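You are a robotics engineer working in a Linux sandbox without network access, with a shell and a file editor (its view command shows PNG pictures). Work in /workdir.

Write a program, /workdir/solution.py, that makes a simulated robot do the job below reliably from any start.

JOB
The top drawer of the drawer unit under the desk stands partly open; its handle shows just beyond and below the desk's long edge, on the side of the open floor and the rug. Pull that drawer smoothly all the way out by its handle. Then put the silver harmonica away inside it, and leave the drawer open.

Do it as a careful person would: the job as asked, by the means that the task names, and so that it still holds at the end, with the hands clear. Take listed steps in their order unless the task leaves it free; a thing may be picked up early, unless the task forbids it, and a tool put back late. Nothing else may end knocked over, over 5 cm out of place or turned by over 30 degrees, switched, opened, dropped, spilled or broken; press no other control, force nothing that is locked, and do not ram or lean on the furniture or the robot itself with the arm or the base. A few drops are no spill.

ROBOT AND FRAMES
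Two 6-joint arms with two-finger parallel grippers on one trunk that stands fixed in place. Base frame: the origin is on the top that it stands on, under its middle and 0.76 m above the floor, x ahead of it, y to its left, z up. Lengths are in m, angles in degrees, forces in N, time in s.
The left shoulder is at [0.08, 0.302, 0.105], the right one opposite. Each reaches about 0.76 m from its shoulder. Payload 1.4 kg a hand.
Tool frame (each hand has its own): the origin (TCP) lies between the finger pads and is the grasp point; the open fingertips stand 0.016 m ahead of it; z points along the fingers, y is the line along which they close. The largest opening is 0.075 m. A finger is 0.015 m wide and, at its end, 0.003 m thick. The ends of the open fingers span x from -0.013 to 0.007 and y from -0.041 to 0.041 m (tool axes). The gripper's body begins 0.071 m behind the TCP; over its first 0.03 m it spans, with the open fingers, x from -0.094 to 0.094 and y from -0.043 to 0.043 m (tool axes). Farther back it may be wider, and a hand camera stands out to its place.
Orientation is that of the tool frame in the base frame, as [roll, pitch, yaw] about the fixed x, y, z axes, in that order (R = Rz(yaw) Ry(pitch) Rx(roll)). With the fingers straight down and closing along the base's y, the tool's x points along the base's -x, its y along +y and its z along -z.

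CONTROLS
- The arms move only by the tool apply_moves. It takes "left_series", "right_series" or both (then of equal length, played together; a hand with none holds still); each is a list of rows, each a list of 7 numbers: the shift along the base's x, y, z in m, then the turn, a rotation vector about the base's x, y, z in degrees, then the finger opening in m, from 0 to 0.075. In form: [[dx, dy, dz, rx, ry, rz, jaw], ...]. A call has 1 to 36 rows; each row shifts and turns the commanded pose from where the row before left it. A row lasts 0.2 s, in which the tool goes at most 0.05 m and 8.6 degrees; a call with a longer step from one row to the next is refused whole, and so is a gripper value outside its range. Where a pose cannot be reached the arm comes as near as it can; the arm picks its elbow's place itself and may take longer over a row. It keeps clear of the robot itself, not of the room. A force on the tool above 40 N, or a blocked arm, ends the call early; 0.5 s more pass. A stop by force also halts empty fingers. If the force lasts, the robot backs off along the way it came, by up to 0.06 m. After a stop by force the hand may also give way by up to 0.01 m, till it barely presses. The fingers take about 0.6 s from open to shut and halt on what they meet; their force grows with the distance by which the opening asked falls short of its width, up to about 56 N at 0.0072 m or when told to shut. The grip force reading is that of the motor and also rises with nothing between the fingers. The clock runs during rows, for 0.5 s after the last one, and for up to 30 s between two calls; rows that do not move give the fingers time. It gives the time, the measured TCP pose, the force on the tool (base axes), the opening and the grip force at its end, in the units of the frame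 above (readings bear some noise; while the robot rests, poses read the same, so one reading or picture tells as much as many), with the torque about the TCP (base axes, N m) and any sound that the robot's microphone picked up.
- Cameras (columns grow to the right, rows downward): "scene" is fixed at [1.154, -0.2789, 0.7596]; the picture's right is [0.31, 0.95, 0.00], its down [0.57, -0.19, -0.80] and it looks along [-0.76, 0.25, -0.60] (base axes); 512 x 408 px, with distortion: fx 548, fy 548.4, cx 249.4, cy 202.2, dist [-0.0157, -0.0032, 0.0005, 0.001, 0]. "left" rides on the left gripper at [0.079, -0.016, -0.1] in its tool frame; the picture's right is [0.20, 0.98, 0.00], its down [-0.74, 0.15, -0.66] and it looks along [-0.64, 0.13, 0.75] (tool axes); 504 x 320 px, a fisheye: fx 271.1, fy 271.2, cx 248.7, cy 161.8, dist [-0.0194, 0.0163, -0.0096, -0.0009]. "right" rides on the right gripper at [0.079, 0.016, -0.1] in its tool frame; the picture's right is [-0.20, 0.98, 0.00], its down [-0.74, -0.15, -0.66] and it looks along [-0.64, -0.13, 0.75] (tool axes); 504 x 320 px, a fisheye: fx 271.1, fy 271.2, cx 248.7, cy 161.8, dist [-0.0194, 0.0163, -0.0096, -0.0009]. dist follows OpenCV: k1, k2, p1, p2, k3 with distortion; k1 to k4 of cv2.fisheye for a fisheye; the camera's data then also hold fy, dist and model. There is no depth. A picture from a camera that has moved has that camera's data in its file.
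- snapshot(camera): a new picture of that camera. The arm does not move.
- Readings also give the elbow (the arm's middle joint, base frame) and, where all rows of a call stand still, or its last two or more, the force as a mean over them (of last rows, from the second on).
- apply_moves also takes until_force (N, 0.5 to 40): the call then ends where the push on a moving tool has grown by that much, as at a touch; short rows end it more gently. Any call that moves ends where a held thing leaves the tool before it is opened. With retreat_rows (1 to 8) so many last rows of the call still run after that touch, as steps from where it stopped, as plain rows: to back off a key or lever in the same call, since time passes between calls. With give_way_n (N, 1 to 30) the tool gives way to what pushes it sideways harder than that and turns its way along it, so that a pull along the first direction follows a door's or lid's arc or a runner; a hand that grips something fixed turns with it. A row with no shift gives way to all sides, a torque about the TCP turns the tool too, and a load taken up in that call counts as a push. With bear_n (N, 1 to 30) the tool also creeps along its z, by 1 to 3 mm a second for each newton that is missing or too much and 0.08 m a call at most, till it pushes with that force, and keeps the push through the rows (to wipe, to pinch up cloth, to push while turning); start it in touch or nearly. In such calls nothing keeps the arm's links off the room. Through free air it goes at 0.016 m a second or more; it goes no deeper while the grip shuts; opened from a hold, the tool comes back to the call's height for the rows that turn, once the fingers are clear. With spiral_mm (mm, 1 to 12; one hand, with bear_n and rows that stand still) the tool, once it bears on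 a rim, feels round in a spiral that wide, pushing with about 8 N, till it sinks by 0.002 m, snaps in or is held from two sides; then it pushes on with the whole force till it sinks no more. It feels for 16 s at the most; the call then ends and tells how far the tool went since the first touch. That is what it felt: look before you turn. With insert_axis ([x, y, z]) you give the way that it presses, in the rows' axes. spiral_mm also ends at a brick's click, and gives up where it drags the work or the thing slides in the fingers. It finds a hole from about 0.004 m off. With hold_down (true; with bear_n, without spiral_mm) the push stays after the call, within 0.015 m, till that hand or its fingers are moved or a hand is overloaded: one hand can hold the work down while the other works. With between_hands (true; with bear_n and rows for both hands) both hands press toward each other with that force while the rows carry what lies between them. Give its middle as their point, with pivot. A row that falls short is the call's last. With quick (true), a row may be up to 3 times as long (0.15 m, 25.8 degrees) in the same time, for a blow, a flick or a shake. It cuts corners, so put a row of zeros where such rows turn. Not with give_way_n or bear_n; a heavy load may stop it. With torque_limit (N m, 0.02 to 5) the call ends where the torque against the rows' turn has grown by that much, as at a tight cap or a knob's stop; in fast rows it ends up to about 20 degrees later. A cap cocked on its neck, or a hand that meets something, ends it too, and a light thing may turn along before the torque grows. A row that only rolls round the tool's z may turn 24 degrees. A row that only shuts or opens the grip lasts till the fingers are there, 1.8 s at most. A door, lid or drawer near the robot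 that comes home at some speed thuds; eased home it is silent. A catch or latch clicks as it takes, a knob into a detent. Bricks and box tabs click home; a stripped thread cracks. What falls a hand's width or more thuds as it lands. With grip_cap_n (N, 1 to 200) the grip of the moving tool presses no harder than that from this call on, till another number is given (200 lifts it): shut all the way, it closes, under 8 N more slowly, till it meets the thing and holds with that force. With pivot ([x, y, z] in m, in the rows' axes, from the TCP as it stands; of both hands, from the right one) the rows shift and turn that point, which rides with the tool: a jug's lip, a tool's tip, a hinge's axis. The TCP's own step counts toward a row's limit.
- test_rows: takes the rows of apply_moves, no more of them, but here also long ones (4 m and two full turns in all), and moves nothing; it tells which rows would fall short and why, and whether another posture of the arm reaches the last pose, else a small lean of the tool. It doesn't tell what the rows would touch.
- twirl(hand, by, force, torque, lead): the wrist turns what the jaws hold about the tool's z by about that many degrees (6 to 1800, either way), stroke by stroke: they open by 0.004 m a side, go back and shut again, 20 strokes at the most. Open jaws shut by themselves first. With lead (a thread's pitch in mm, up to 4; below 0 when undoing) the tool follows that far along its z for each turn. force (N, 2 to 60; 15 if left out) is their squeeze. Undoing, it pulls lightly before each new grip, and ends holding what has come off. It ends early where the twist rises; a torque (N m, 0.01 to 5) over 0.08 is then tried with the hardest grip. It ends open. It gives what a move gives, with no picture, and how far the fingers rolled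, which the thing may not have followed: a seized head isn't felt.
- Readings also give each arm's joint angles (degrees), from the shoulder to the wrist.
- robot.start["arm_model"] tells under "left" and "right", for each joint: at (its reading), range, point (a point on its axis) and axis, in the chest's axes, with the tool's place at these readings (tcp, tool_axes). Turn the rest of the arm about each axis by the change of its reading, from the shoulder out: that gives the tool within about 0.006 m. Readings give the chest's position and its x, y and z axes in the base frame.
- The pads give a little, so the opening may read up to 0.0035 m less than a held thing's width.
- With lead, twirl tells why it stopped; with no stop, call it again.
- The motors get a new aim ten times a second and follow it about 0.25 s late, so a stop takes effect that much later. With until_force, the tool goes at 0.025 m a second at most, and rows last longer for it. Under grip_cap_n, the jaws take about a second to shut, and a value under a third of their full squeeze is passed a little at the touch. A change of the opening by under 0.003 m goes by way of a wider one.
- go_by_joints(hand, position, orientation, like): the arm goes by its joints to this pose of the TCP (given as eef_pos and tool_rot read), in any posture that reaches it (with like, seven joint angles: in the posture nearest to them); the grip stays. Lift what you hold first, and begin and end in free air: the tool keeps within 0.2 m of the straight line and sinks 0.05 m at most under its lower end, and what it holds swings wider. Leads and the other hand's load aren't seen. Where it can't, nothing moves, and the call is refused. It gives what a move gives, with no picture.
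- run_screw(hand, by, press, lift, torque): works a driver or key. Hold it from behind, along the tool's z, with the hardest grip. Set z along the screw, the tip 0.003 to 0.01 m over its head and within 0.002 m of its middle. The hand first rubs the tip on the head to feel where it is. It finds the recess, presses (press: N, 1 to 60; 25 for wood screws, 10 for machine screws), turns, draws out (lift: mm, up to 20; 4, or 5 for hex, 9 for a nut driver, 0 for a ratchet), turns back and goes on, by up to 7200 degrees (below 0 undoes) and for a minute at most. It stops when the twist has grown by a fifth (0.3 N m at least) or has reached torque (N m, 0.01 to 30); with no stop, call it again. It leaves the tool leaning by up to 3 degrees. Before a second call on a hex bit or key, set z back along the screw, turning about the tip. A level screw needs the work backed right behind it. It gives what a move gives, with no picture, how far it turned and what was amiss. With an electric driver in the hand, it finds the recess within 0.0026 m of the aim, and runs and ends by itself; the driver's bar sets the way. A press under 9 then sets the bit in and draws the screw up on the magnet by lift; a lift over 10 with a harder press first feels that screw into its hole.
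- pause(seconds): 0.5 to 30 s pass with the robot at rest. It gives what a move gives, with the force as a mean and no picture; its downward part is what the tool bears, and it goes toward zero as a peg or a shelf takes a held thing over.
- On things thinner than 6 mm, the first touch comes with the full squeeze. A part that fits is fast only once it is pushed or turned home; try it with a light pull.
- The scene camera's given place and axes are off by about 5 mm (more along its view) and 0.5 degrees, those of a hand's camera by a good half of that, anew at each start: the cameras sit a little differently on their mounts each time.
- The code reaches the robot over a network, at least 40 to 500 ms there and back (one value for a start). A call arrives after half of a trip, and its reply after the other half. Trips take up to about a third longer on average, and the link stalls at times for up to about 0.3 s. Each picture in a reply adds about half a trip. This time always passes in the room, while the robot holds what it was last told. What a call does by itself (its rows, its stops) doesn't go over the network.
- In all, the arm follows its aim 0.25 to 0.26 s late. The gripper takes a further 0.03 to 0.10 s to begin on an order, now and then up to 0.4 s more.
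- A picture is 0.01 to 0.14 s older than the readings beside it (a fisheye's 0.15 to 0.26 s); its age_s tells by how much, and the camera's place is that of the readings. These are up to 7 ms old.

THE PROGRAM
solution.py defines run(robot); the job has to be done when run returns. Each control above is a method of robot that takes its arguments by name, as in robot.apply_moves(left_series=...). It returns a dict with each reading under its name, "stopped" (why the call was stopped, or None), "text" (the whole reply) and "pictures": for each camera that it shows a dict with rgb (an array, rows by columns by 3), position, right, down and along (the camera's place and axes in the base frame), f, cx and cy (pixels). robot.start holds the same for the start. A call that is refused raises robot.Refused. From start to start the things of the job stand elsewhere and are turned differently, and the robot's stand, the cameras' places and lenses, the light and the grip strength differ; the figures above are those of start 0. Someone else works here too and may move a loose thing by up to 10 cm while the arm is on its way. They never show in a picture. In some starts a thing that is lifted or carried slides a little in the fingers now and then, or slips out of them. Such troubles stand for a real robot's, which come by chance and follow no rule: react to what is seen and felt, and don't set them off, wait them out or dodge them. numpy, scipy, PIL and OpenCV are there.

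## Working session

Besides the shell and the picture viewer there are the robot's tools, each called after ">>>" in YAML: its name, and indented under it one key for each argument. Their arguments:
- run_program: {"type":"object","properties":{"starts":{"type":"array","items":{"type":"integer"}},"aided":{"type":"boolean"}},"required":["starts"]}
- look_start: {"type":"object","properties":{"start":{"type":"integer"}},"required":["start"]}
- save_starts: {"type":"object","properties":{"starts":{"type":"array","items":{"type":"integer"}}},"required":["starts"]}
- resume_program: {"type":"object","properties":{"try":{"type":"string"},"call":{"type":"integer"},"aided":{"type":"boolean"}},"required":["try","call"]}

Start 0 reads:
time: 0.0
left_eef_pos: [0.3054, 0.3326, 0.1772]
left_tool_rot: [-179.7, 0.0, -179.7]
left_wrist_force: [-1.0, 1.1, 0.3]
left_wrist_torque: [-0.03, 0.01, 0.0]
left_grip_width: 0.0751
left_grip_force: 0.1
left_joint angles: [-6.6, 5.2, 0.0, 87.2, 87.6, 89.7, -6.3]
left_elbow: [0.1036, 0.3045, 0.3675]
right_eef_pos: [0.3983, -0.2974, 0.131]
right_tool_rot: [179.7, 0.1, 179.7]
right_wrist_force: [-0.9, 0.4, 0.3]
right_wrist_torque: [0.0, -0.05, 0.01]
right_grip_width: 0.075
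right_grip_force: 0.1
right_joint angles: [0.2, 24.9, 0.0, 72.8, 82.2, 89.7, 0.5]
right_elbow: [0.1908, -0.2979, 0.3437]
chest position: [0.0, 0.0, 0.1052]
chest axes: [[1.0, 0.0, 0.0], [0.0, 1.0, 0.0], [0.0, 0.0, 1.0]]
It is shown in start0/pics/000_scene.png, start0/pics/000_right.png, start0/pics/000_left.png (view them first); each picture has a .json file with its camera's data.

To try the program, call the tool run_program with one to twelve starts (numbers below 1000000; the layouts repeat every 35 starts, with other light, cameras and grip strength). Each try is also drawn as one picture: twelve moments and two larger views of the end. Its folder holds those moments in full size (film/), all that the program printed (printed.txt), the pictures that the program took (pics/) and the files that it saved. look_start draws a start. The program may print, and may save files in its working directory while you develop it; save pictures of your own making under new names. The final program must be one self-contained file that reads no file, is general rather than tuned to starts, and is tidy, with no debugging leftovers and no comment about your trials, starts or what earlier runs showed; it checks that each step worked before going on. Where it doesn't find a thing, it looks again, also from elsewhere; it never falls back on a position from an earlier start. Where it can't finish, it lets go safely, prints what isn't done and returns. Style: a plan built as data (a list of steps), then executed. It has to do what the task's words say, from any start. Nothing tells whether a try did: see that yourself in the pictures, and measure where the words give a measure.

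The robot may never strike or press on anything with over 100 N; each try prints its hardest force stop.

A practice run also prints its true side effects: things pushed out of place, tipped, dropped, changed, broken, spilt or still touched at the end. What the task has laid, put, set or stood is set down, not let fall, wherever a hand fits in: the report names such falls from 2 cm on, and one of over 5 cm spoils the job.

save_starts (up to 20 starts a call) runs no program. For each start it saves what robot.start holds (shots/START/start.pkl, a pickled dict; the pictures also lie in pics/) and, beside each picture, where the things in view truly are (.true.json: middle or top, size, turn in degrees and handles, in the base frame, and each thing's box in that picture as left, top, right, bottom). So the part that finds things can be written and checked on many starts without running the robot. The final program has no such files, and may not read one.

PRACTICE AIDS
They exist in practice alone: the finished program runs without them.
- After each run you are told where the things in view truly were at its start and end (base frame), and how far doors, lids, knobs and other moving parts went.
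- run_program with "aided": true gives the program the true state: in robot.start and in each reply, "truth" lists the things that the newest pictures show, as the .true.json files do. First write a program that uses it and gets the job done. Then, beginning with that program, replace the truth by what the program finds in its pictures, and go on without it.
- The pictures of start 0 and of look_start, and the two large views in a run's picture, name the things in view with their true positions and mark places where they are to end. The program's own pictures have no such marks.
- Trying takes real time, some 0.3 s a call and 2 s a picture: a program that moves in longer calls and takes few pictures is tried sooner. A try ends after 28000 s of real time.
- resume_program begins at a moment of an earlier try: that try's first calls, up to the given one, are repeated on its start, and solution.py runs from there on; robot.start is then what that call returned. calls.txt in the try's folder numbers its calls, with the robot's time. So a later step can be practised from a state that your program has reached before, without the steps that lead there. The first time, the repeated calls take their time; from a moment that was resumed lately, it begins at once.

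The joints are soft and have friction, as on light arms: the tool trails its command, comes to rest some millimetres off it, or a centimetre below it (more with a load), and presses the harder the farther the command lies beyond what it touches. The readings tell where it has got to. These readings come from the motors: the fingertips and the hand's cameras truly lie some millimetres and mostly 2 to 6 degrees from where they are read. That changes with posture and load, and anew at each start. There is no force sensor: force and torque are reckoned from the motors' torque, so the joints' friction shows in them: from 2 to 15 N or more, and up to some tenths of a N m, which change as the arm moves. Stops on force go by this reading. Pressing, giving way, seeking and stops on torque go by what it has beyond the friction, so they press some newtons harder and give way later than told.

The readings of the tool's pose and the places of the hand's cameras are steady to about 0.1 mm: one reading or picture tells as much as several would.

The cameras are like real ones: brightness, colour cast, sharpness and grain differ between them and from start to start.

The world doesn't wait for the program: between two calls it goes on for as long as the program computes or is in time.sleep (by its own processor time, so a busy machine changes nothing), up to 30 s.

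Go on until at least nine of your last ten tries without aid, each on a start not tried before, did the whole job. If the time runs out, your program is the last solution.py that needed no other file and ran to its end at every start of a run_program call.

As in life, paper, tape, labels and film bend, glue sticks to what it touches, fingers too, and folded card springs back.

```bash
cd /workdir && ls -laR . | head -50 && cat start0/pics/*.json
```

```text
.:
total 16
drwxr-xr-x  4 agent agent 4096 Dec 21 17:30 .
drwxr-xr-x 22 root  root  4096 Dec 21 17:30 ..
drwxr-xr-x  2 agent agent 4096 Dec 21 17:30 pics
drwxr-xr-x  3 agent agent 4096 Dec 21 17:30 start0

./pics:
total 8
drwxr-xr-x 2 agent agent 4096 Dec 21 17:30 .
drwxr-xr-x 4 agent agent 4096 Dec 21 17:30 ..

./start0:
total 12
drwxr-xr-x 3 agent agent 4096 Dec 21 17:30 .
drwxr-xr-x 4 agent agent 4096 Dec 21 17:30 ..
drwxr-xr-x 2 agent agent 4096 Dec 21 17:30 pics

./start0/pics:
total 820
drwxr-xr-x 2 agent agent   4096 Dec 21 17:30 .
drwxr-xr-x 3 agent agent   4096 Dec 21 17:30 ..
-rw-r--r-- 1 agent agent    276 Jan  1  1970 000_left.json
-rw-r--r-- 1 agent agent 214031 Jan  1  1970 000_left.png
-rw-r--r-- 1 agent agent    276 Jan  1  1970 000_right.json
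-rw-r--r-- 1 agent agent 295592 Jan  1  1970 000_right.png
-rw-r--r-- 1 agent agent    274 Jan  1  1970 000_scene.json
-rw-r--r-- 1 agent agent 302739 Jan  1  1970 000_scene.png
{"position": [0.2264, 0.3153, 0.2769], "right": [-0.2077, 0.9782, -0.0057], "down": [0.7373, 0.1604, 0.6563], "along": [0.6429, 0.132, -0.7545], "f": 271.1, "cx": 248.7, "cy": 161.8, "fy": 271.2, "dist": [-0.0194, 0.0163, -0.0096, -0.0009], "model": "fisheye", "age_s": 0.157}{"position": [0.3179, -0.2804, 0.2304], "right": [0.209, 0.9779, 0.006], "down": [0.7355, -0.1612, 0.6581], "along": [0.6445, -0.1331, -0.7529], "f": 271.1, "cx": 248.7, "cy": 161.8, "fy": 271.2, "dist": [-0.0194, 0.0163, -0.0096, -0.0009], "model": "fisheye", "age_s": 0.205}{"position": [1.154, -0.2789, 0.7596], "right": [0.3106, 0.9505, 0.0], "down": [0.5678, -0.1855, -0.802], "along": [-0.7623, 0.2491, -0.5973], "f": 548.0, "cx": 249.4, "cy": 202.2, "fy": 548.4, "dist": [-0.0157, -0.0032, 0.0005, 0.001, 0], "model": "radial", "age_s": 0.121}
```

View /workdir/start0/pics/000_scene.png

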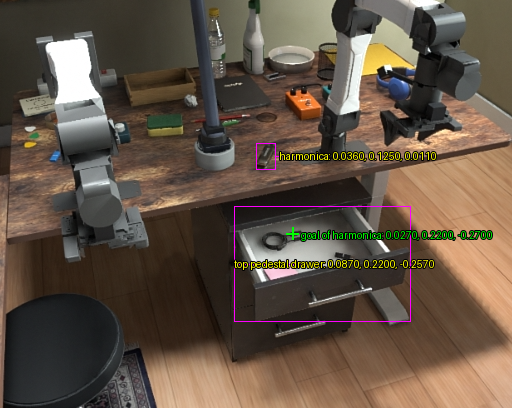

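View /workdir/start0/pics/000_right.png

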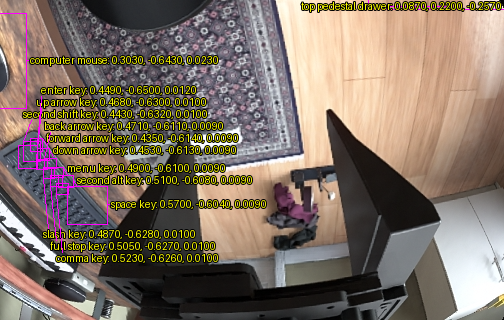

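View /workdir/start0/pics/000_left.png

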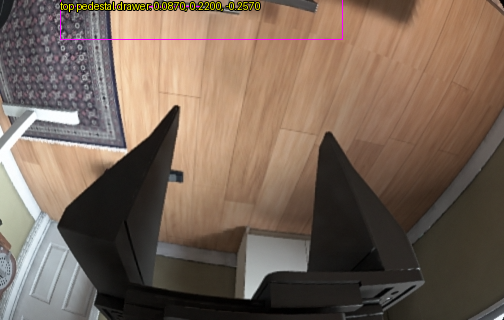

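>>> save_starts:
  starts: [0,1,2,3,4,5,6,7,8,9,10,11,12,13,14,15,16,17,18,19]

```text
shots/0: start.pkl, pics/000_scene.true.json, pics/000_right.true.json, pics/000_left.true.json
shots/1: start.pkl, pics/000_scene.true.json, pics/000_right.true.json, pics/000_left.true.json
shots/2: start.pkl, pics/000_scene.true.json, pics/000_right.true.json, pics/000_left.true.json
shots/3: start.pkl, pics/000_scene.true.json, pics/000_right.true.json, pics/000_left.true.json
shots/4: start.pkl, pics/000_scene.true.json, pics/000_right.true.json, pics/000_left.true.json
shots/5: start.pkl, pics/000_scene.true.json, pics/000_right.true.json, pics/000_left.true.json
shots/6: start.pkl, pics/000_scene.true.json, pics/000_right.true.json, pics/000_left.true.json
shots/7: start.pkl, pics/000_scene.true.json, pics/000_right.true.json, pics/000_left.true.json
shots/8: start.pkl, pics/000_scene.true.json, pics/000_right.true.json, pics/000_left.true.json
shots/9: start.pkl, pics/000_scene.true.json, pics/000_right.true.json, pics/000_left.true.json
shots/10: start.pkl, pics/000_scene.true.json, pics/000_right.true.json, pics/000_left.true.json
shots/11: start.pkl, pics/000_scene.true.json, pics/000_right.true.json, pics/000_left.true.json
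shots/12: start.pkl, pics/000_scene.true.json, pics/000_right.true.json, pics/000_left.true.json
shots/13: start.pkl, pics/000_scene.true.json, pics/000_right.true.json, pics/000_left.true.json
shots/14: start.pkl, pics/000_scene.true.json, pics/000_right.true.json, pics/000_left.true.json
shots/15: start.pkl, pics/000_scene.true.json, pics/000_right.true.json, pics/000_left.true.json
shots/16: start.pkl, pics/000_scene.true.json, pics/000_right.true.json, pics/000_left.true.json
shots/17: start.pkl, pics/000_scene.true.json, pics/000_right.true.json, pics/000_left.true.json
shots/18: start.pkl, pics/000_scene.true.json, pics/000_right.true.json, pics/000_left.true.json
shots/19: start.pkl, pics/000_scene.true.json, pics/000_right.true.json, pics/000_left.true.json
```

```bash
cd /workdir && nproc && free -g && python3 -V && python3 -c "import cv2, scipy, numpy; print(cv2.__version__, scipy.__version__, numpy.__version__)"; pip list 2>/dev/null
```

```text
2
               total        used        free      shared  buff/cache   available
Mem:               3           0           3           0           0           3
Swap:              0           0           0
Python 3.13.15
4.12.0 1.16.1 2.3.5
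```

```bash
cd /workdir && ls -R shots/0 && cat shots/0/pics/000_scene.true.json && echo && cat shots/0/pics/000_left.true.json && python3 -c "
import pickle
s=pickle.load(open('shots/0/start.pkl','rb'))
for k,v in s.items():
    if k=='pictures':
        for c,p in v.items(): print(c,{a:(b if a!='rgb' else b.shape) for a,b in p.items()})
    else: print(k,':',v)
"
```

```text
shots/0:
pics
start.pkl

shots/0/pics:
000_left.json
000_left.png
000_left.true.json
000_right.json
000_right.png
000_right.true.json
000_scene.json
000_scene.png
000_scene.true.json
{"time_s": 0.0, "things": [{"name": "top pedestal drawer", "centre": [0.087, 0.22, -0.257], "handles": [[0.328, 0.22, -0.244]], "moves": "slides", "axis": [1.0, 0.0, 0.0], "now": 0.21, "shut_open": [0.0, 0.455], "box": [234, 206, 410, 321]}, {"name": "harmonica", "centre": [0.036, 0.125, 0.011], "size": [0.102, 0.028, 0.021], "yaw": -35.0, "tilt": 0, "foot_top_z": [0.0, 0.021], "box": [256, 143, 275, 169]}, {"name": "top pedestal drawer inside", "top": [0.027, 0.22, -0.27], "size": [0.331, 0.466], "yaw": 90.0}, {"name": "forward arrow key", "centre": [0.435, -0.614, 0.009], "handles": [[0.435, -0.614, 0.01]], "moves": "slides", "axis": [0.01, -0.08, -1.0], "now": -0.0, "shut_open": [0.0, 0.002]}, {"name": "down arrow key", "centre": [0.453, -0.613, 0.009], "handles": [[0.453, -0.613, 0.01]], "moves": "slides", "axis": [0.01, -0.08, -1.0], "now": -0.0, "shut_open": [0.0, 0.002]}, {"name": "back arrow key", "centre": [0.471, -0.611, 0.009], "handles": [[0.471, -0.611, 0.01]], "moves": "slides", "axis": [0.01, -0.08, -1.0], "now": -0.0, "shut_open": [0.0, 0.002]}, {"name": "menu key", "centre": [0.49, -0.61, 0.009], "handles": [[0.49, -0.61, 0.01]], "moves": "slides", "axis": [0.01, -0.08, -1.0], "now": -0.0, "shut_open":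 [0.0, 0.002]}, {"name": "second alt key", "centre": [0.51, -0.608, 0.009], "handles": [[0.51, -0.608, 0.01]], "moves": "slides", "axis": [0.01, -0.08, -1.0], "now": -0.0, "shut_open": [0.0, 0.002]}, {"name": "second shift key", "centre": [0.443, -0.632, 0.01], "handles": [[0.443, -0.632, 0.012]], "moves": "slides", "axis": [0.01, -0.08, -1.0], "now": -0.0, "shut_open": [0.0, 0.002]}, {"name": "up arrow key", "centre": [0.468, -0.63, 0.01], "handles": [[0.468, -0.63, 0.012]], "moves": "slides", "axis": [0.01, -0.08, -1.0], "now": -0.0, "shut_open": [0.0, 0.002]}, {"name": "slash key", "centre": [0.487, -0.628, 0.01], "handles": [[0.487, -0.628, 0.012]], "moves": "slides", "axis": [0.01, -0.08, -1.0], "now": -0.0, "shut_open": [0.0, 0.002]}, {"name": "full stop key", "centre": [0.505, -0.627, 0.01], "handles": [[0.505, -0.627, 0.012]], "moves": "slides", "axis": [0.01, -0.08, -1.0], "now": -0.0, "shut_open": [0.0, 0.002]}, {"name": "comma key", "centre": [0.523, -0.626, 0.01], "handles": [[0.523, -0.625, 0.012]], "moves": "slides", "axis": [0.01, -0.08, -1.0], "now": -0.0, "shut_open": [0.0, 0.002]}, {"name": "space key", "centre": [0.57, -0.604, 0.009], "handles": [[0.57, -0.604, 0.01]], "moves": "slides", "axis": [0.01, -0.08, -1.0], "now": -0.0, "shut_open": [0.0, 0.002]}, {"name": "computer mouse", "centre": [0.303, -0.643, 0.023], "size": [0.086, 0.124, 0.046], "yaw": -172.0, "tilt": 0, "foot_top_z": [0.0, 0.046]}, {"name": "enter key", "centre": [0.449, -0.65, 0.012], "handles": [[0.449, -0.65, 0.013]], "moves": "slides", "axis": [0.01, -0.08, -1.0], "now": -0.0, "shut_open": [0.0, 0.002]}]}
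{"time_s": 0.0, "things": [{"name": "top pedestal drawer", "centre": [0.087, 0.22, -0.257], "handles": [[0.328, 0.22, -0.244]], "moves": "slides", "axis": [1.0, 0.0, 0.0], "now": 0.21, "shut_open": [0.0, 0.455], "box": [60, -119, 342, 39]}, {"name": "harmonica", "centre": [0.036, 0.125, 0.011], "size": [0.102, 0.028, 0.021], "yaw": -35.0, "tilt": 0, "foot_top_z": [0.0, 0.021]}, {"name": "top pedestal drawer inside", "top": [0.027, 0.22, -0.27], "size": [0.331, 0.466], "yaw": 90.0}, {"name": "forward arrow key", "centre": [0.435, -0.614, 0.009], "handles": [[0.435, -0.614, 0.01]], "moves": "slides", "axis": [0.01, -0.08, -1.0], "now": -0.0, "shut_open": [0.0, 0.002]}, {"name": "down arrow key", "centre": [0.453, -0.613, 0.009], "handles": [[0.453, -0.613, 0.01]], "moves": "slides", "axis": [0.01, -0.08, -1.0], "now": -0.0, "shut_open": [0.0, 0.002]}, {"name": "back arrow key", "centre": [0.471, -0.611, 0.009], "handles": [[0.471, -0.611, 0.01]], "moves": "slides", "axis": [0.01, -0.08, -1.0], "now": -0.0, "shut_open": [0.0, 0.002]}, {"name": "menu key", "centre": [0.49, -0.61, 0.009], "handles": [[0.49, -0.61, 0.01]], "moves": "slides", "axis": [0.01, -0.08, -1.0], "now": -0.0, "shut_open": [0.0, 0.002]}, {"name": "second alt key", "centre": [0.51, -0.608, 0.009], "handles": [[0.51, -0.608, 0.01]], "moves": "slides", "axis": [0.01, -0.08, -1.0], "now": -0.0, "shut_open": [0.0, 0.002]}, {"name": "second shift key", "centre": [0.443, -0.632, 0.01], "handles": [[0.443, -0.632, 0.012]], "moves": "slides", "axis": [0.01, -0.08, -1.0], "now": -0.0, "shut_open": [0.0, 0.002]}, {"name": "up arrow key", "centre": [0.468, -0.63, 0.01], "handles": [[0.468, -0.63, 0.012]], "moves": "slides", "axis": [0.01, -0.08, -1.0], "now": -0.0, "shut_open": [0.0, 0.002]}, {"name": "slash key", "centre":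 [0.487, -0.628, 0.01], "handles": [[0.487, -0.628, 0.012]], "moves": "slides", "axis": [0.01, -0.08, -1.0], "now": -0.0, "shut_open": [0.0, 0.002]}, {"name": "full stop key", "centre": [0.505, -0.627, 0.01], "handles": [[0.505, -0.627, 0.012]], "moves": "slides", "axis": [0.01, -0.08, -1.0], "now": -0.0, "shut_open": [0.0, 0.002]}, {"name": "comma key", "centre": [0.523, -0.626, 0.01], "handles": [[0.523, -0.625, 0.012]], "moves": "slides", "axis": [0.01, -0.08, -1.0], "now": -0.0, "shut_open": [0.0, 0.002]}, {"name": "space key", "centre": [0.57, -0.604, 0.009], "handles": [[0.57, -0.604, 0.01]], "moves": "slides", "axis": [0.01, -0.08, -1.0], "now": -0.0, "shut_open": [0.0, 0.002]}, {"name": "computer mouse", "centre": [0.303, -0.643, 0.023], "size": [0.086, 0.124, 0.046], "yaw": -172.0, "tilt": 0, "foot_top_z": [0.0, 0.046]}, {"name": "enter key", "centre": [0.449, -0.65, 0.012], "handles": [[0.449, -0.65, 0.013]], "moves": "slides", "axis": [0.01, -0.08, -1.0], "now": -0.0, "shut_open": [0.0, 0.002]}]}stopped : None
text : time: 0.0
left_eef_pos: [0.3054, 0.3326, 0.1772]
left_tool_rot: [-179.7, 0.0, -179.7]
left_wrist_force: [-1.0, 1.1, 0.3]
left_wrist_torque: [-0.03, 0.01, 0.0]
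left_grip_width: 0.0751
left_grip_force: 0.1
left_joint angles: [-6.6, 5.2, 0.0, 87.2, 87.6, 89.7, -6.3]
left_elbow: [0.1036, 0.3045, 0.3675]
right_eef_pos: [0.3983, -0.2974, 0.131]
right_tool_rot: [179.7, 0.1, 179.7]
right_wrist_force: [-0.9, 0.4, 0.3]
right_wrist_torque: [0.0, -0.05, 0.01]
right_grip_width: 0.075
right_grip_force: 0.1
right_joint angles: [0.2, 24.9, 0.0, 72.8, 82.2, 89.7, 0.5]
right_elbow: [0.1908, -0.2979, 0.3437]
chest position: [0.0, 0.0, 0.1052]
chest axes: [[1.0, 0.0, 0.0], [0.0, 1.0, 0.0], [0.0, 0.0, 1.0]]
time : 0.0
left_eef_pos : [0.3054, 0.3326, 0.1772]
left_tool_rot : [-179.7, 0.0, -179.7]
left_wrist_force : [-1.0, 1.1, 0.3]
left_wrist_torque : [-0.03, 0.01, 0.0]
left_grip_width : 0.0751
left_grip_force : 0.1
left_joint angles : [-6.6, 5.2, 0.0, 87.2, 87.6, 89.7, -6.3]
left_elbow : [0.1036, 0.3045, 0.3675]
right_eef_pos : [0.3983, -0.2974, 0.131]
right_tool_rot : [179.7, 0.1, 179.7]
right_wrist_force : [-0.9, 0.4, 0.3]
right_wrist_torque : [0.0, -0.05, 0.01]
right_grip_width : 0.075
right_grip_force : 0.1
right_joint angles : [0.2, 24.9, 0.0, 72.8, 82.2, 89.7, 0.5]
right_elbow : [0.1908, -0.2979, 0.3437]
chest position : [0.0, 0.0, 0.1052]
chest axes : [[1.0, 0.0, 0.0], [0.0, 1.0, 0.0], [0.0, 0.0, 1.0]]
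scene {'position': array([ 1.154 , -0.2789,  0.7596]), 'right': array([0.3106, 0.9505, 0.    ]), 'down': array([ 0.5678, -0.1855, -0.802 ]), 'along': array([-0.7623,  0.2491, -0.5973]), 'f': 548.0, 'cx': 249.4, 'cy': 202.2, 'fy': 548.4, 'dist': array([-0.0157, -0.0032,  0.0005,  0.001 ,  0.    ]), 'model': 'radial', 'age_s': 0.121, 'rgb': (408, 512, 3)}
right {'position': array([ 0.3179, -0.2804,  0.2304]), 'right': array([0.209 , 0.9779, 0.006 ]), 'down': array([ 0.7355, -0.1612,  0.6581]), 'along': array([ 0.6445, -0.1331, -0.7529]), 'f': 271.1, 'cx': 248.7, 'cy': 161.8, 'fy': 271.2, 'dist': array([-0.0194,  0.0163, -0.0096, -0.0009]), 'model': 'fisheye', 'age_s': 0.205, 'rgb': (320, 504, 3)}
left {'position': array([0.2264, 0.3153, 0.2769]), 'right': array([-0.2077,  0.9782, -0.0057]), 'down': array([0.7373, 0.1604, 0.6563]), 'along': array([ 0.6429,  0.132 , -0.7545]), 'f': 271.1, 'cx': 248.7, 'cy': 161.8, 'fy': 271.2, 'dist': array([-0.0194,  0.0163, -0.0096, -0.0009]), 'model': 'fisheye', 'age_s': 0.157, 'rgb': (320, 504, 3)}
arm_model : {'left': {'at': [-6.63, 5.22, 0.0, 87.2, 87.62, 89.67, -6.29], 'range': [[-148.0, 173.0], [-88.0, 118.0], [0.0, 0.0], [2.0, 175.0], [-88.0, 88.0], [2.0, 178.0], [-118.0, 118.0]], 'point': [[0.06, 0.3, -0.0409], [0.0799, 0.3023, 0.0], [0.0799, 0.3023, 0.0], [0.1037, 0.3051, 0.2629], [0.3494, 0.3336, 0.3125], [0.3885, 0.3382, 0.2385], [0.3493, 0.3334, 0.2032]], 'axis': [[0.0, 0.0, -1.0], [-0.1155, 0.9933, 0.0], [0.0, 0.0, 0.0], [-0.1155, 0.9933, 0.0], [-0.1155, 0.9933, 0.0], [0.9933, 0.1155, -0.0008], [0.0001, 0.0059, 1.0]], 'slides': [False, False, False, False, False, False, False], 'tcp': [0.3053, 0.3324, 0.0722], 'tool_axes': [[-1.0, -0.006, 0.0001], [-0.006, 1.0, -0.0059], [-0.0001, -0.0059, -1.0]]}, 'right': {'at': [0.22, 24.86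, 0.0, 72.8, 82.21, 89.7, 0.52], 'range': [[-148.0, 173.0], [-88.0, 118.0], [0.0, 0.0], [2.0, 175.0], [-88.0, 88.0], [2.0, 178.0], [-118.0, 118.0]], 'point': [[0.06, -0.3, -0.0409], [0.08, -0.2999, 0.0], [0.08, -0.2999, 0.0], [0.191, -0.2995, 0.2396], [0.4418, -0.2985, 0.2663], [0.4815, -0.2984, 0.1924], [0.442, -0.2984, 0.157]], 'axis': [[0.0, 0.0, 1.0], [-0.0038, 1.0, 0.0], [0.0, 0.0, 0.0], [-0.0038, 1.0, 0.0], [-0.0038, 1.0, 0.0], [-1.0, -0.0038, -0.0021], [0.002, 0.0053, -1.0]], 'slides': [False, False, False, False, False, False, False], 'tcp': [0.3983, -0.2974, 0.026], 'tool_axes': [[-1.0, 0.0052, -0.002], [0.0052, 1.0, 0.0053], [0.002, 0.0053, -1.0]]}}
```

>>> save_starts:
  starts: [20,21,22,23,24]

```text
shots/20: start.pkl, pics/000_scene.true.json, pics/000_right.true.json, pics/000_left.true.json
shots/21: start.pkl, pics/000_scene.true.json, pics/000_right.true.json, pics/000_left.true.json
shots/22: start.pkl, pics/000_scene.true.json, pics/000_right.true.json, pics/000_left.true.json
shots/23: start.pkl, pics/000_scene.true.json, pics/000_right.true.json, pics/000_left.true.json
shots/24: start.pkl, pics/000_scene.true.json, pics/000_right.true.json, pics/000_left.true.json
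```

```bash
cd /workdir && mkdir -p dev && cat > dev/summ.py <<'E'
import json,pickle,numpy as np,cv2
from PIL import Image
ims=[]
for s in range(25):
    t=json.load(open(f'shots/{s}/pics/000_scene.true.json'))
    st=pickle.load(open(f'shots/{s}/start.pkl','rb'))
    d={x['name']:x for x in t['things']}
    dr=d.get('top pedestal drawer'); h=d.get('harmonica'); i=d.get('top pedestal drawer inside')
    print(s,'H',h and (h['centre'],h['size'],h['yaw'],h['tilt']),'D',dr['handles'],dr['axis'],dr['now'],dr['shut_open'],'I',i['top'],i['size'],i['yaw'])
    print('     cam',st['pictures']['scene']['position'],st['pictures']['scene']['along'],st['pictures']['scene']['f'],'L',st['left_eef_pos'],st['left_tool_rot'],'R',st['right_eef_pos'], [n for n in d if 'key' not in n and n not in('harmonica','top pedestal drawer','top pedestal drawer inside')])
    im=st['pictures']['scene']['rgb'].copy()
    cv2.putText(im,str(s),(5,20),0,0.7,(255,255,0),2)
    ims.append(im)
for k in range(0,25,6):
    g=ims[k:k+6]
    while len(g)<6: g.append(np.zeros_like(g[0]))
    Image.fromarray(np.vstack([np.hstack(g[:3]),np.hstack(g[3:])])).save(f'dev/sheet{k//6}.png')
E
python3 dev/summ.py
```

```text
0 H ([0.036, 0.125, 0.011], [0.102, 0.028, 0.021], -35.0, 0) D [[0.328, 0.22, -0.244]] [1.0, 0.0, 0.0] 0.21 [0.0, 0.455] I [0.027, 0.22, -0.27] [0.331, 0.466] 90.0
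     cam [ 1.154  -0.2789  0.7596] [-0.7623  0.2491 -0.5973] 548.0 L [0.3054, 0.3326, 0.1772] [-179.7, 0.0, -179.7] R [0.3983, -0.2974, 0.131] ['computer mouse']
1 H ([0.106, 0.051, 0.011], [0.102, 0.028, 0.021], -178.0, 0) D [[0.378, 0.22, -0.244]] [1.0, 0.0, 0.0] 0.21 [0.0, 0.455] I [0.077, 0.22, -0.27] [0.331, 0.466] 90.0
     cam [0.8342 0.0444 0.7107] [-0.6413  0.0456 -0.7659] 359.9 L [0.2557, 0.3296, 0.1772] [-179.8, 0.0, -179.7] R [0.3992, -0.297, 0.1305] ['computer mouse', 'mouse button']
2 H ([0.044, 0.133, 0.011], [0.102, 0.028, 0.021], -65.0, 0) D [[0.328, 0.12, -0.244]] [1.0, 0.0, 0.0] 0.21 [0.0, 0.455] I [0.027, 0.12, -0.27] [0.331, 0.466] 90.0
     cam [1.1572 0.3312 0.7315] [-0.7785 -0.1673 -0.6049] 481.3 L [0.2623, 0.293, 0.177] [-179.6, 0.0, -179.8] R [0.3994, -0.2973, 0.131] []
3 H ([-0.011, 0.113, 0.011], [0.102, 0.028, 0.021], 129.0, 0) D [[0.328, 0.22, -0.244]] [1.0, 0.0, 0.0] 0.21 [0.0, 0.455] I [0.027, 0.22, -0.27] [0.331, 0.466] 90.0
     cam [0.9272 0.2507 0.3918] [-0.7867 -0.058  -0.6147] 454.2 L [0.2629, 0.3859, 0.1203] [179.9, -0.1, -179.6] R [0.2724, 0.0128, 0.1209] ['memory stick', 'sticky notes']
4 H ([0.02, 0.113, 0.011], [0.102, 0.028, 0.021], -59.0, 0) D [[0.328, 0.22, -0.244]] [1.0, 0.0, 0.0] 0.21 [0.0, 0.455] I [0.027, 0.22, -0.27] [0.331, 0.466] 90.0
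     cam [0.9064 0.1064 0.57  ] [-7.614e-01 -6.000e-04 -6.483e-01] 355.5 L [0.278, 0.3998, 0.1768] [179.9, 0.5, -179.7] R [0.399, -0.2971, 0.131] ['computer mouse']
5 H ([0.019, 0.136, 0.011], [0.102, 0.028, 0.021], -124.0, 0) D [[0.328, 0.22, -0.244]] [1.0, 0.0, 0.0] 0.21 [0.0, 0.455] I [0.027, 0.22, -0.27] [0.331, 0.466] 90.0
     cam [ 1.2534 -0.0934  0.6714] [-0.8342  0.0889 -0.5443] 517.8 L [0.3168, 0.3302, 0.1769] [-179.8, 0.2, -179.8] R [0.3979, -0.2976, 0.1309] ['computer mouse']
6 H ([0.028, 0.134, 0.011], [0.102, 0.028, 0.021], 70.0, 0) D [[0.328, 0.22, -0.244]] [1.0, 0.0, 0.0] 0.21 [0.0, 0.455] I [0.027, 0.22, -0.27] [0.331, 0.466] 90.0
     cam [0.9154 0.1155 0.5585] [-0.7704  0.029  -0.637 ] 357.7 L [0.2635, 0.2917, 0.1771] [-179.6, -0.1, -179.9] R [0.3977, -0.2973, 0.1312] ['computer mouse']
7 H ([0.058, 0.114, 0.011], [0.102, 0.028, 0.021], -84.0, 0) D [[0.378, 0.22, -0.244]] [1.0, 0.0, 0.0] 0.21 [0.0, 0.455] I [0.077, 0.22, -0.27] [0.331, 0.466] 90.0
     cam [ 1.0214 -0.0172  0.4707] [-0.8372  0.0401 -0.5454] 358.5 L [0.3222, 0.3569, 0.1761] [-179.7, 0.3, -179.7] R [0.3988, -0.2975, 0.1311] ['computer mouse', 'mouse button']
8 H ([-0.057, 0.254, 0.011], [0.102, 0.028, 0.021], -147.0, 0) D [[0.328, 0.17, -0.244]] [1.0, 0.0, 0.0] 0.21 [0.0, 0.455] I [0.027, 0.17, -0.27] [0.331, 0.466] 90.0
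     cam [0.8494 0.1382 0.5067] [-0.6849  0.0501 -0.7269] 445.8 L [0.271, 0.3471, 0.1274] [-179.8, 0.0, -179.8] R [0.2827, 0.0269, 0.1198] ['sticky notes', 'memory stick', 'drive pedal footswitch']
9 H ([0.11, 0.131, 0.011], [0.102, 0.028, 0.021], 122.0, 0) D [[0.378, 0.12, -0.244]] [1.0, 0.0, 0.0] 0.21 [0.0, 0.455] I [0.077, 0.12, -0.27] [0.331, 0.466] 90.0
     cam [1.2134 0.4208 0.6684] [-0.7481 -0.3532 -0.5617] 496.4 L [0.2829, 0.2752, 0.1768] [-179.7, 0.2, 179.8] R [0.3989, -0.2975, 0.1307] ['drive pedal', 'echo pedal']
10 H ([0.03, 0.187, 0.011], [0.102, 0.028, 0.021], -91.0, 0) D [[0.328, 0.12, -0.244]] [1.0, 0.0, 0.0] 0.21 [0.0, 0.455] I [0.027, 0.12, -0.27] [0.331, 0.466] 90.0
     cam [0.9575 0.0931 0.4684] [-0.8154 -0.1312 -0.5638] 350.7 L [0.27, 0.2862, 0.1773] [-179.8, -0.1, 179.7] R [0.399, -0.2974, 0.131] []
11 H ([0.085, 0.157, 0.011], [0.102, 0.028, 0.021], -35.0, 0) D [[0.328, 0.22, -0.244]] [1.0, 0.0, 0.0] 0.21 [0.0, 0.455] I [0.027, 0.22, -0.27] [0.331, 0.466] 90.0
     cam [ 0.9895 -0.1258  0.9799] [-0.6157  0.1895 -0.7649] 548.0 L [0.2915, 0.3916, 0.1771] [-179.8, 0.3, -179.7] R [0.398, -0.2973, 0.1313] ['computer mouse']
12 H ([-0.017, 0.171, 0.011], [0.102, 0.028, 0.021], 3.0, 0) D [[0.378, 0.17, -0.244]] [1.0, 0.0, 0.0] 0.21 [0.0, 0.455] I [0.077, 0.17, -0.27] [0.331, 0.466] 90.0
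     cam [0.8342 0.384  0.5553] [-0.6051 -0.2772 -0.7463] 450.6 L [0.336, 0.3479, 0.1204] [-179.8, 0.2, -179.6] R [0.2723, 0.0125, 0.1208] ['sticky notes', 'pen', 'memory stick', 'coiled cable', 'pencil', 'echo pedal footswitch', 'sponge']
13 H ([0.114, 0.165, 0.011], [0.102, 0.028, 0.021], 26.0, 0) D [[0.328, 0.12, -0.244]] [1.0, 0.0, 0.0] 0.21 [0.0, 0.455] I [0.027, 0.12, -0.27] [0.331, 0.466] 90.0
     cam [0.8728 0.2608 0.5366] [-0.7533 -0.1458 -0.6413] 351.3 L [0.2682, 0.2866, 0.177] [-179.7, -0.4, 179.7] R [0.3977, -0.2978, 0.131] []
14 H ([0.098, 0.16, 0.011], [0.102, 0.028, 0.021], 16.0, 0) D [[0.328, 0.22, -0.244]] [1.0, 0.0, 0.0] 0.21 [0.0, 0.455] I [0.027, 0.22, -0.27] [0.331, 0.466] 90.0
     cam [1.259  0.2317 0.6492] [-0.8203 -0.1629 -0.5483] 506.0 L [0.2825, 0.386, 0.1773] [179.9, 0.4, -179.7] R [0.3979, -0.2977, 0.1314] ['computer mouse']
15 H ([0.065, 0.166, 0.011], [0.102, 0.028, 0.021], -144.0, 0) D [[0.328, 0.22, -0.244]] [1.0, 0.0, 0.0] 0.21 [0.0, 0.455] I [0.027, 0.22, -0.27] [0.331, 0.466] 90.0
     cam [ 1.1492 -0.3292  0.742 ] [-0.7568  0.3002 -0.5806] 548.0 L [0.2645, 0.3534, 0.1771] [-179.8, 0.0, -179.7] R [0.3967, -0.2973, 0.1311] ['computer mouse']
16 H ([0.072, 0.117, 0.011], [0.102, 0.028, 0.021], -56.0, 0) D [[0.328, 0.12, -0.244]] [1.0, 0.0, 0.0] 0.21 [0.0, 0.455] I [0.027, 0.12, -0.27] [0.331, 0.466] 90.0
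     cam [ 0.7144 -0.0648  0.7536] [-0.5754  0.1457 -0.8048] 368.0 L [0.2784, 0.2783, 0.1772] [-179.7, -0.1, 179.8] R [0.3971, -0.2975, 0.1297] []
17 H ([-0.025, 0.211, 0.011], [0.102, 0.028, 0.021], 151.0, 0) D [[0.328, 0.12, -0.244]] [1.0, 0.0, 0.0] 0.21 [0.0, 0.455] I [0.027, 0.12, -0.27] [0.331, 0.466] 90.0
     cam [ 0.8069 -0.0128  0.5487] [-0.6357  0.1192 -0.7627] 455.1 L [0.2991, 0.2565, 0.1311] [-179.7, 0.1, 179.8] R [0.2689, -0.0432, 0.1209] ['sticky notes', 'memory stick', 'coiled cable']
18 H ([0.028, 0.178, 0.011], [0.102, 0.028, 0.021], -136.0, 0) D [[0.328, 0.12, -0.244]] [1.0, 0.0, 0.0] 0.21 [0.0, 0.455] I [0.027, 0.12, -0.27] [0.331, 0.466] 90.0
     cam [0.8436 0.0162 0.6451] [-0.7027  0.0569 -0.7092] 351.9 L [0.2682, 0.3669, 0.1769] [-179.8, 0.0, -179.6] R [0.3973, -0.2972, 0.1311] []
19 H ([-0.034, 0.137, 0.011], [0.102, 0.028, 0.021], 16.0, 0) D [[0.378, 0.12, -0.244]] [1.0, 0.0, 0.0] 0.21 [0.0, 0.455] I [0.077, 0.12, -0.27] [0.331, 0.466] 90.0
     cam [1.2647 0.3139 0.581 ] [-0.8068 -0.1333 -0.5756] 548.0 L [0.3966, 0.3451, 0.1208] [-179.8, 0.3, -179.7] R [0.2665, -0.0544, 0.1207] ['sticky notes', 'pen', 'coiled cable', 'pencil', 'sponge', 'memory stick']
20 H ([0.054, 0.114, 0.011], [0.102, 0.028, 0.021], -139.0, 0) D [[0.328, 0.22, -0.244]] [1.0, 0.0, 0.0] 0.21 [0.0, 0.455] I [0.027, 0.22, -0.27] [0.331, 0.466] 90.0
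     cam [ 0.8897 -0.1764  0.5538] [-0.7371  0.3163 -0.5973] 403.5 L [0.2531, 0.3767, 0.1769] [-179.7, 0.0, -179.7] R [0.3987, -0.2975, 0.1311] ['computer mouse']
21 H ([-0.032, 0.169, 0.011], [0.102, 0.028, 0.021], 171.0, 0) D [[0.378, 0.17, -0.244]] [1.0, 0.0, 0.0] 0.21 [0.0, 0.455] I [0.077, 0.17, -0.27] [0.331, 0.466] 90.0
     cam [0.8903 0.1395 0.5334] [-0.6693 -0.0474 -0.7415] 437.1 L [0.3874, 0.3598, 0.1203] [-179.7, 0.2, -179.7] R [0.2727, 0.0047, 0.1208] ['sticky notes', 'pen', 'coiled cable', 'memory stick', 'pencil', 'drive pedal footswitch', 'sponge']
22 H ([0.098, 0.044, 0.011], [0.102, 0.028, 0.021], 71.0, 0) D [[0.378, 0.17, -0.244]] [1.0, 0.0, 0.0] 0.21 [0.0, 0.455] I [0.077, 0.17, -0.27] [0.331, 0.466] 90.0
     cam [0.9109 0.0057 0.6164] [-0.7229  0.0736 -0.687 ] 356.4 L [0.2987, 0.3433, 0.1772] [-179.9, 0.0, -179.7] R [0.4, -0.2972, 0.131] ['computer mouse', 'mouse button']
23 H ([-0.019, 0.121, 0.011], [0.102, 0.028, 0.021], -94.0, 0) D [[0.328, 0.22, -0.244]] [1.0, 0.0, 0.0] 0.21 [0.0, 0.455] I [0.027, 0.22, -0.27] [0.331, 0.466] 90.0
     cam [0.7712 0.2178 0.5876] [-0.583  -0.0991 -0.8064] 440.6 L [0.2723, 0.2842, 0.1199] [-179.7, 0.0, 179.6] R [0.2723, 0.0215, 0.121] ['memory stick', 'sticky notes', 'pen', 'echo pedal footswitch']
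24 H ([0.098, 0.178, 0.011], [0.102, 0.028, 0.021], -146.0, 0) D [[0.328, 0.12, -0.244]] [1.0, 0.0, 0.0] 0.21 [0.0, 0.455] I [0.027, 0.12, -0.27] [0.331, 0.466] 90.0
     cam [1.3433 0.5041 1.0987] [-0.7029 -0.2277 -0.6738] 548.0 L [0.2922, 0.3284, 0.1775] [-179.7, -0.3, -179.6] R [0.3988, -0.2976, 0.1313] []
```

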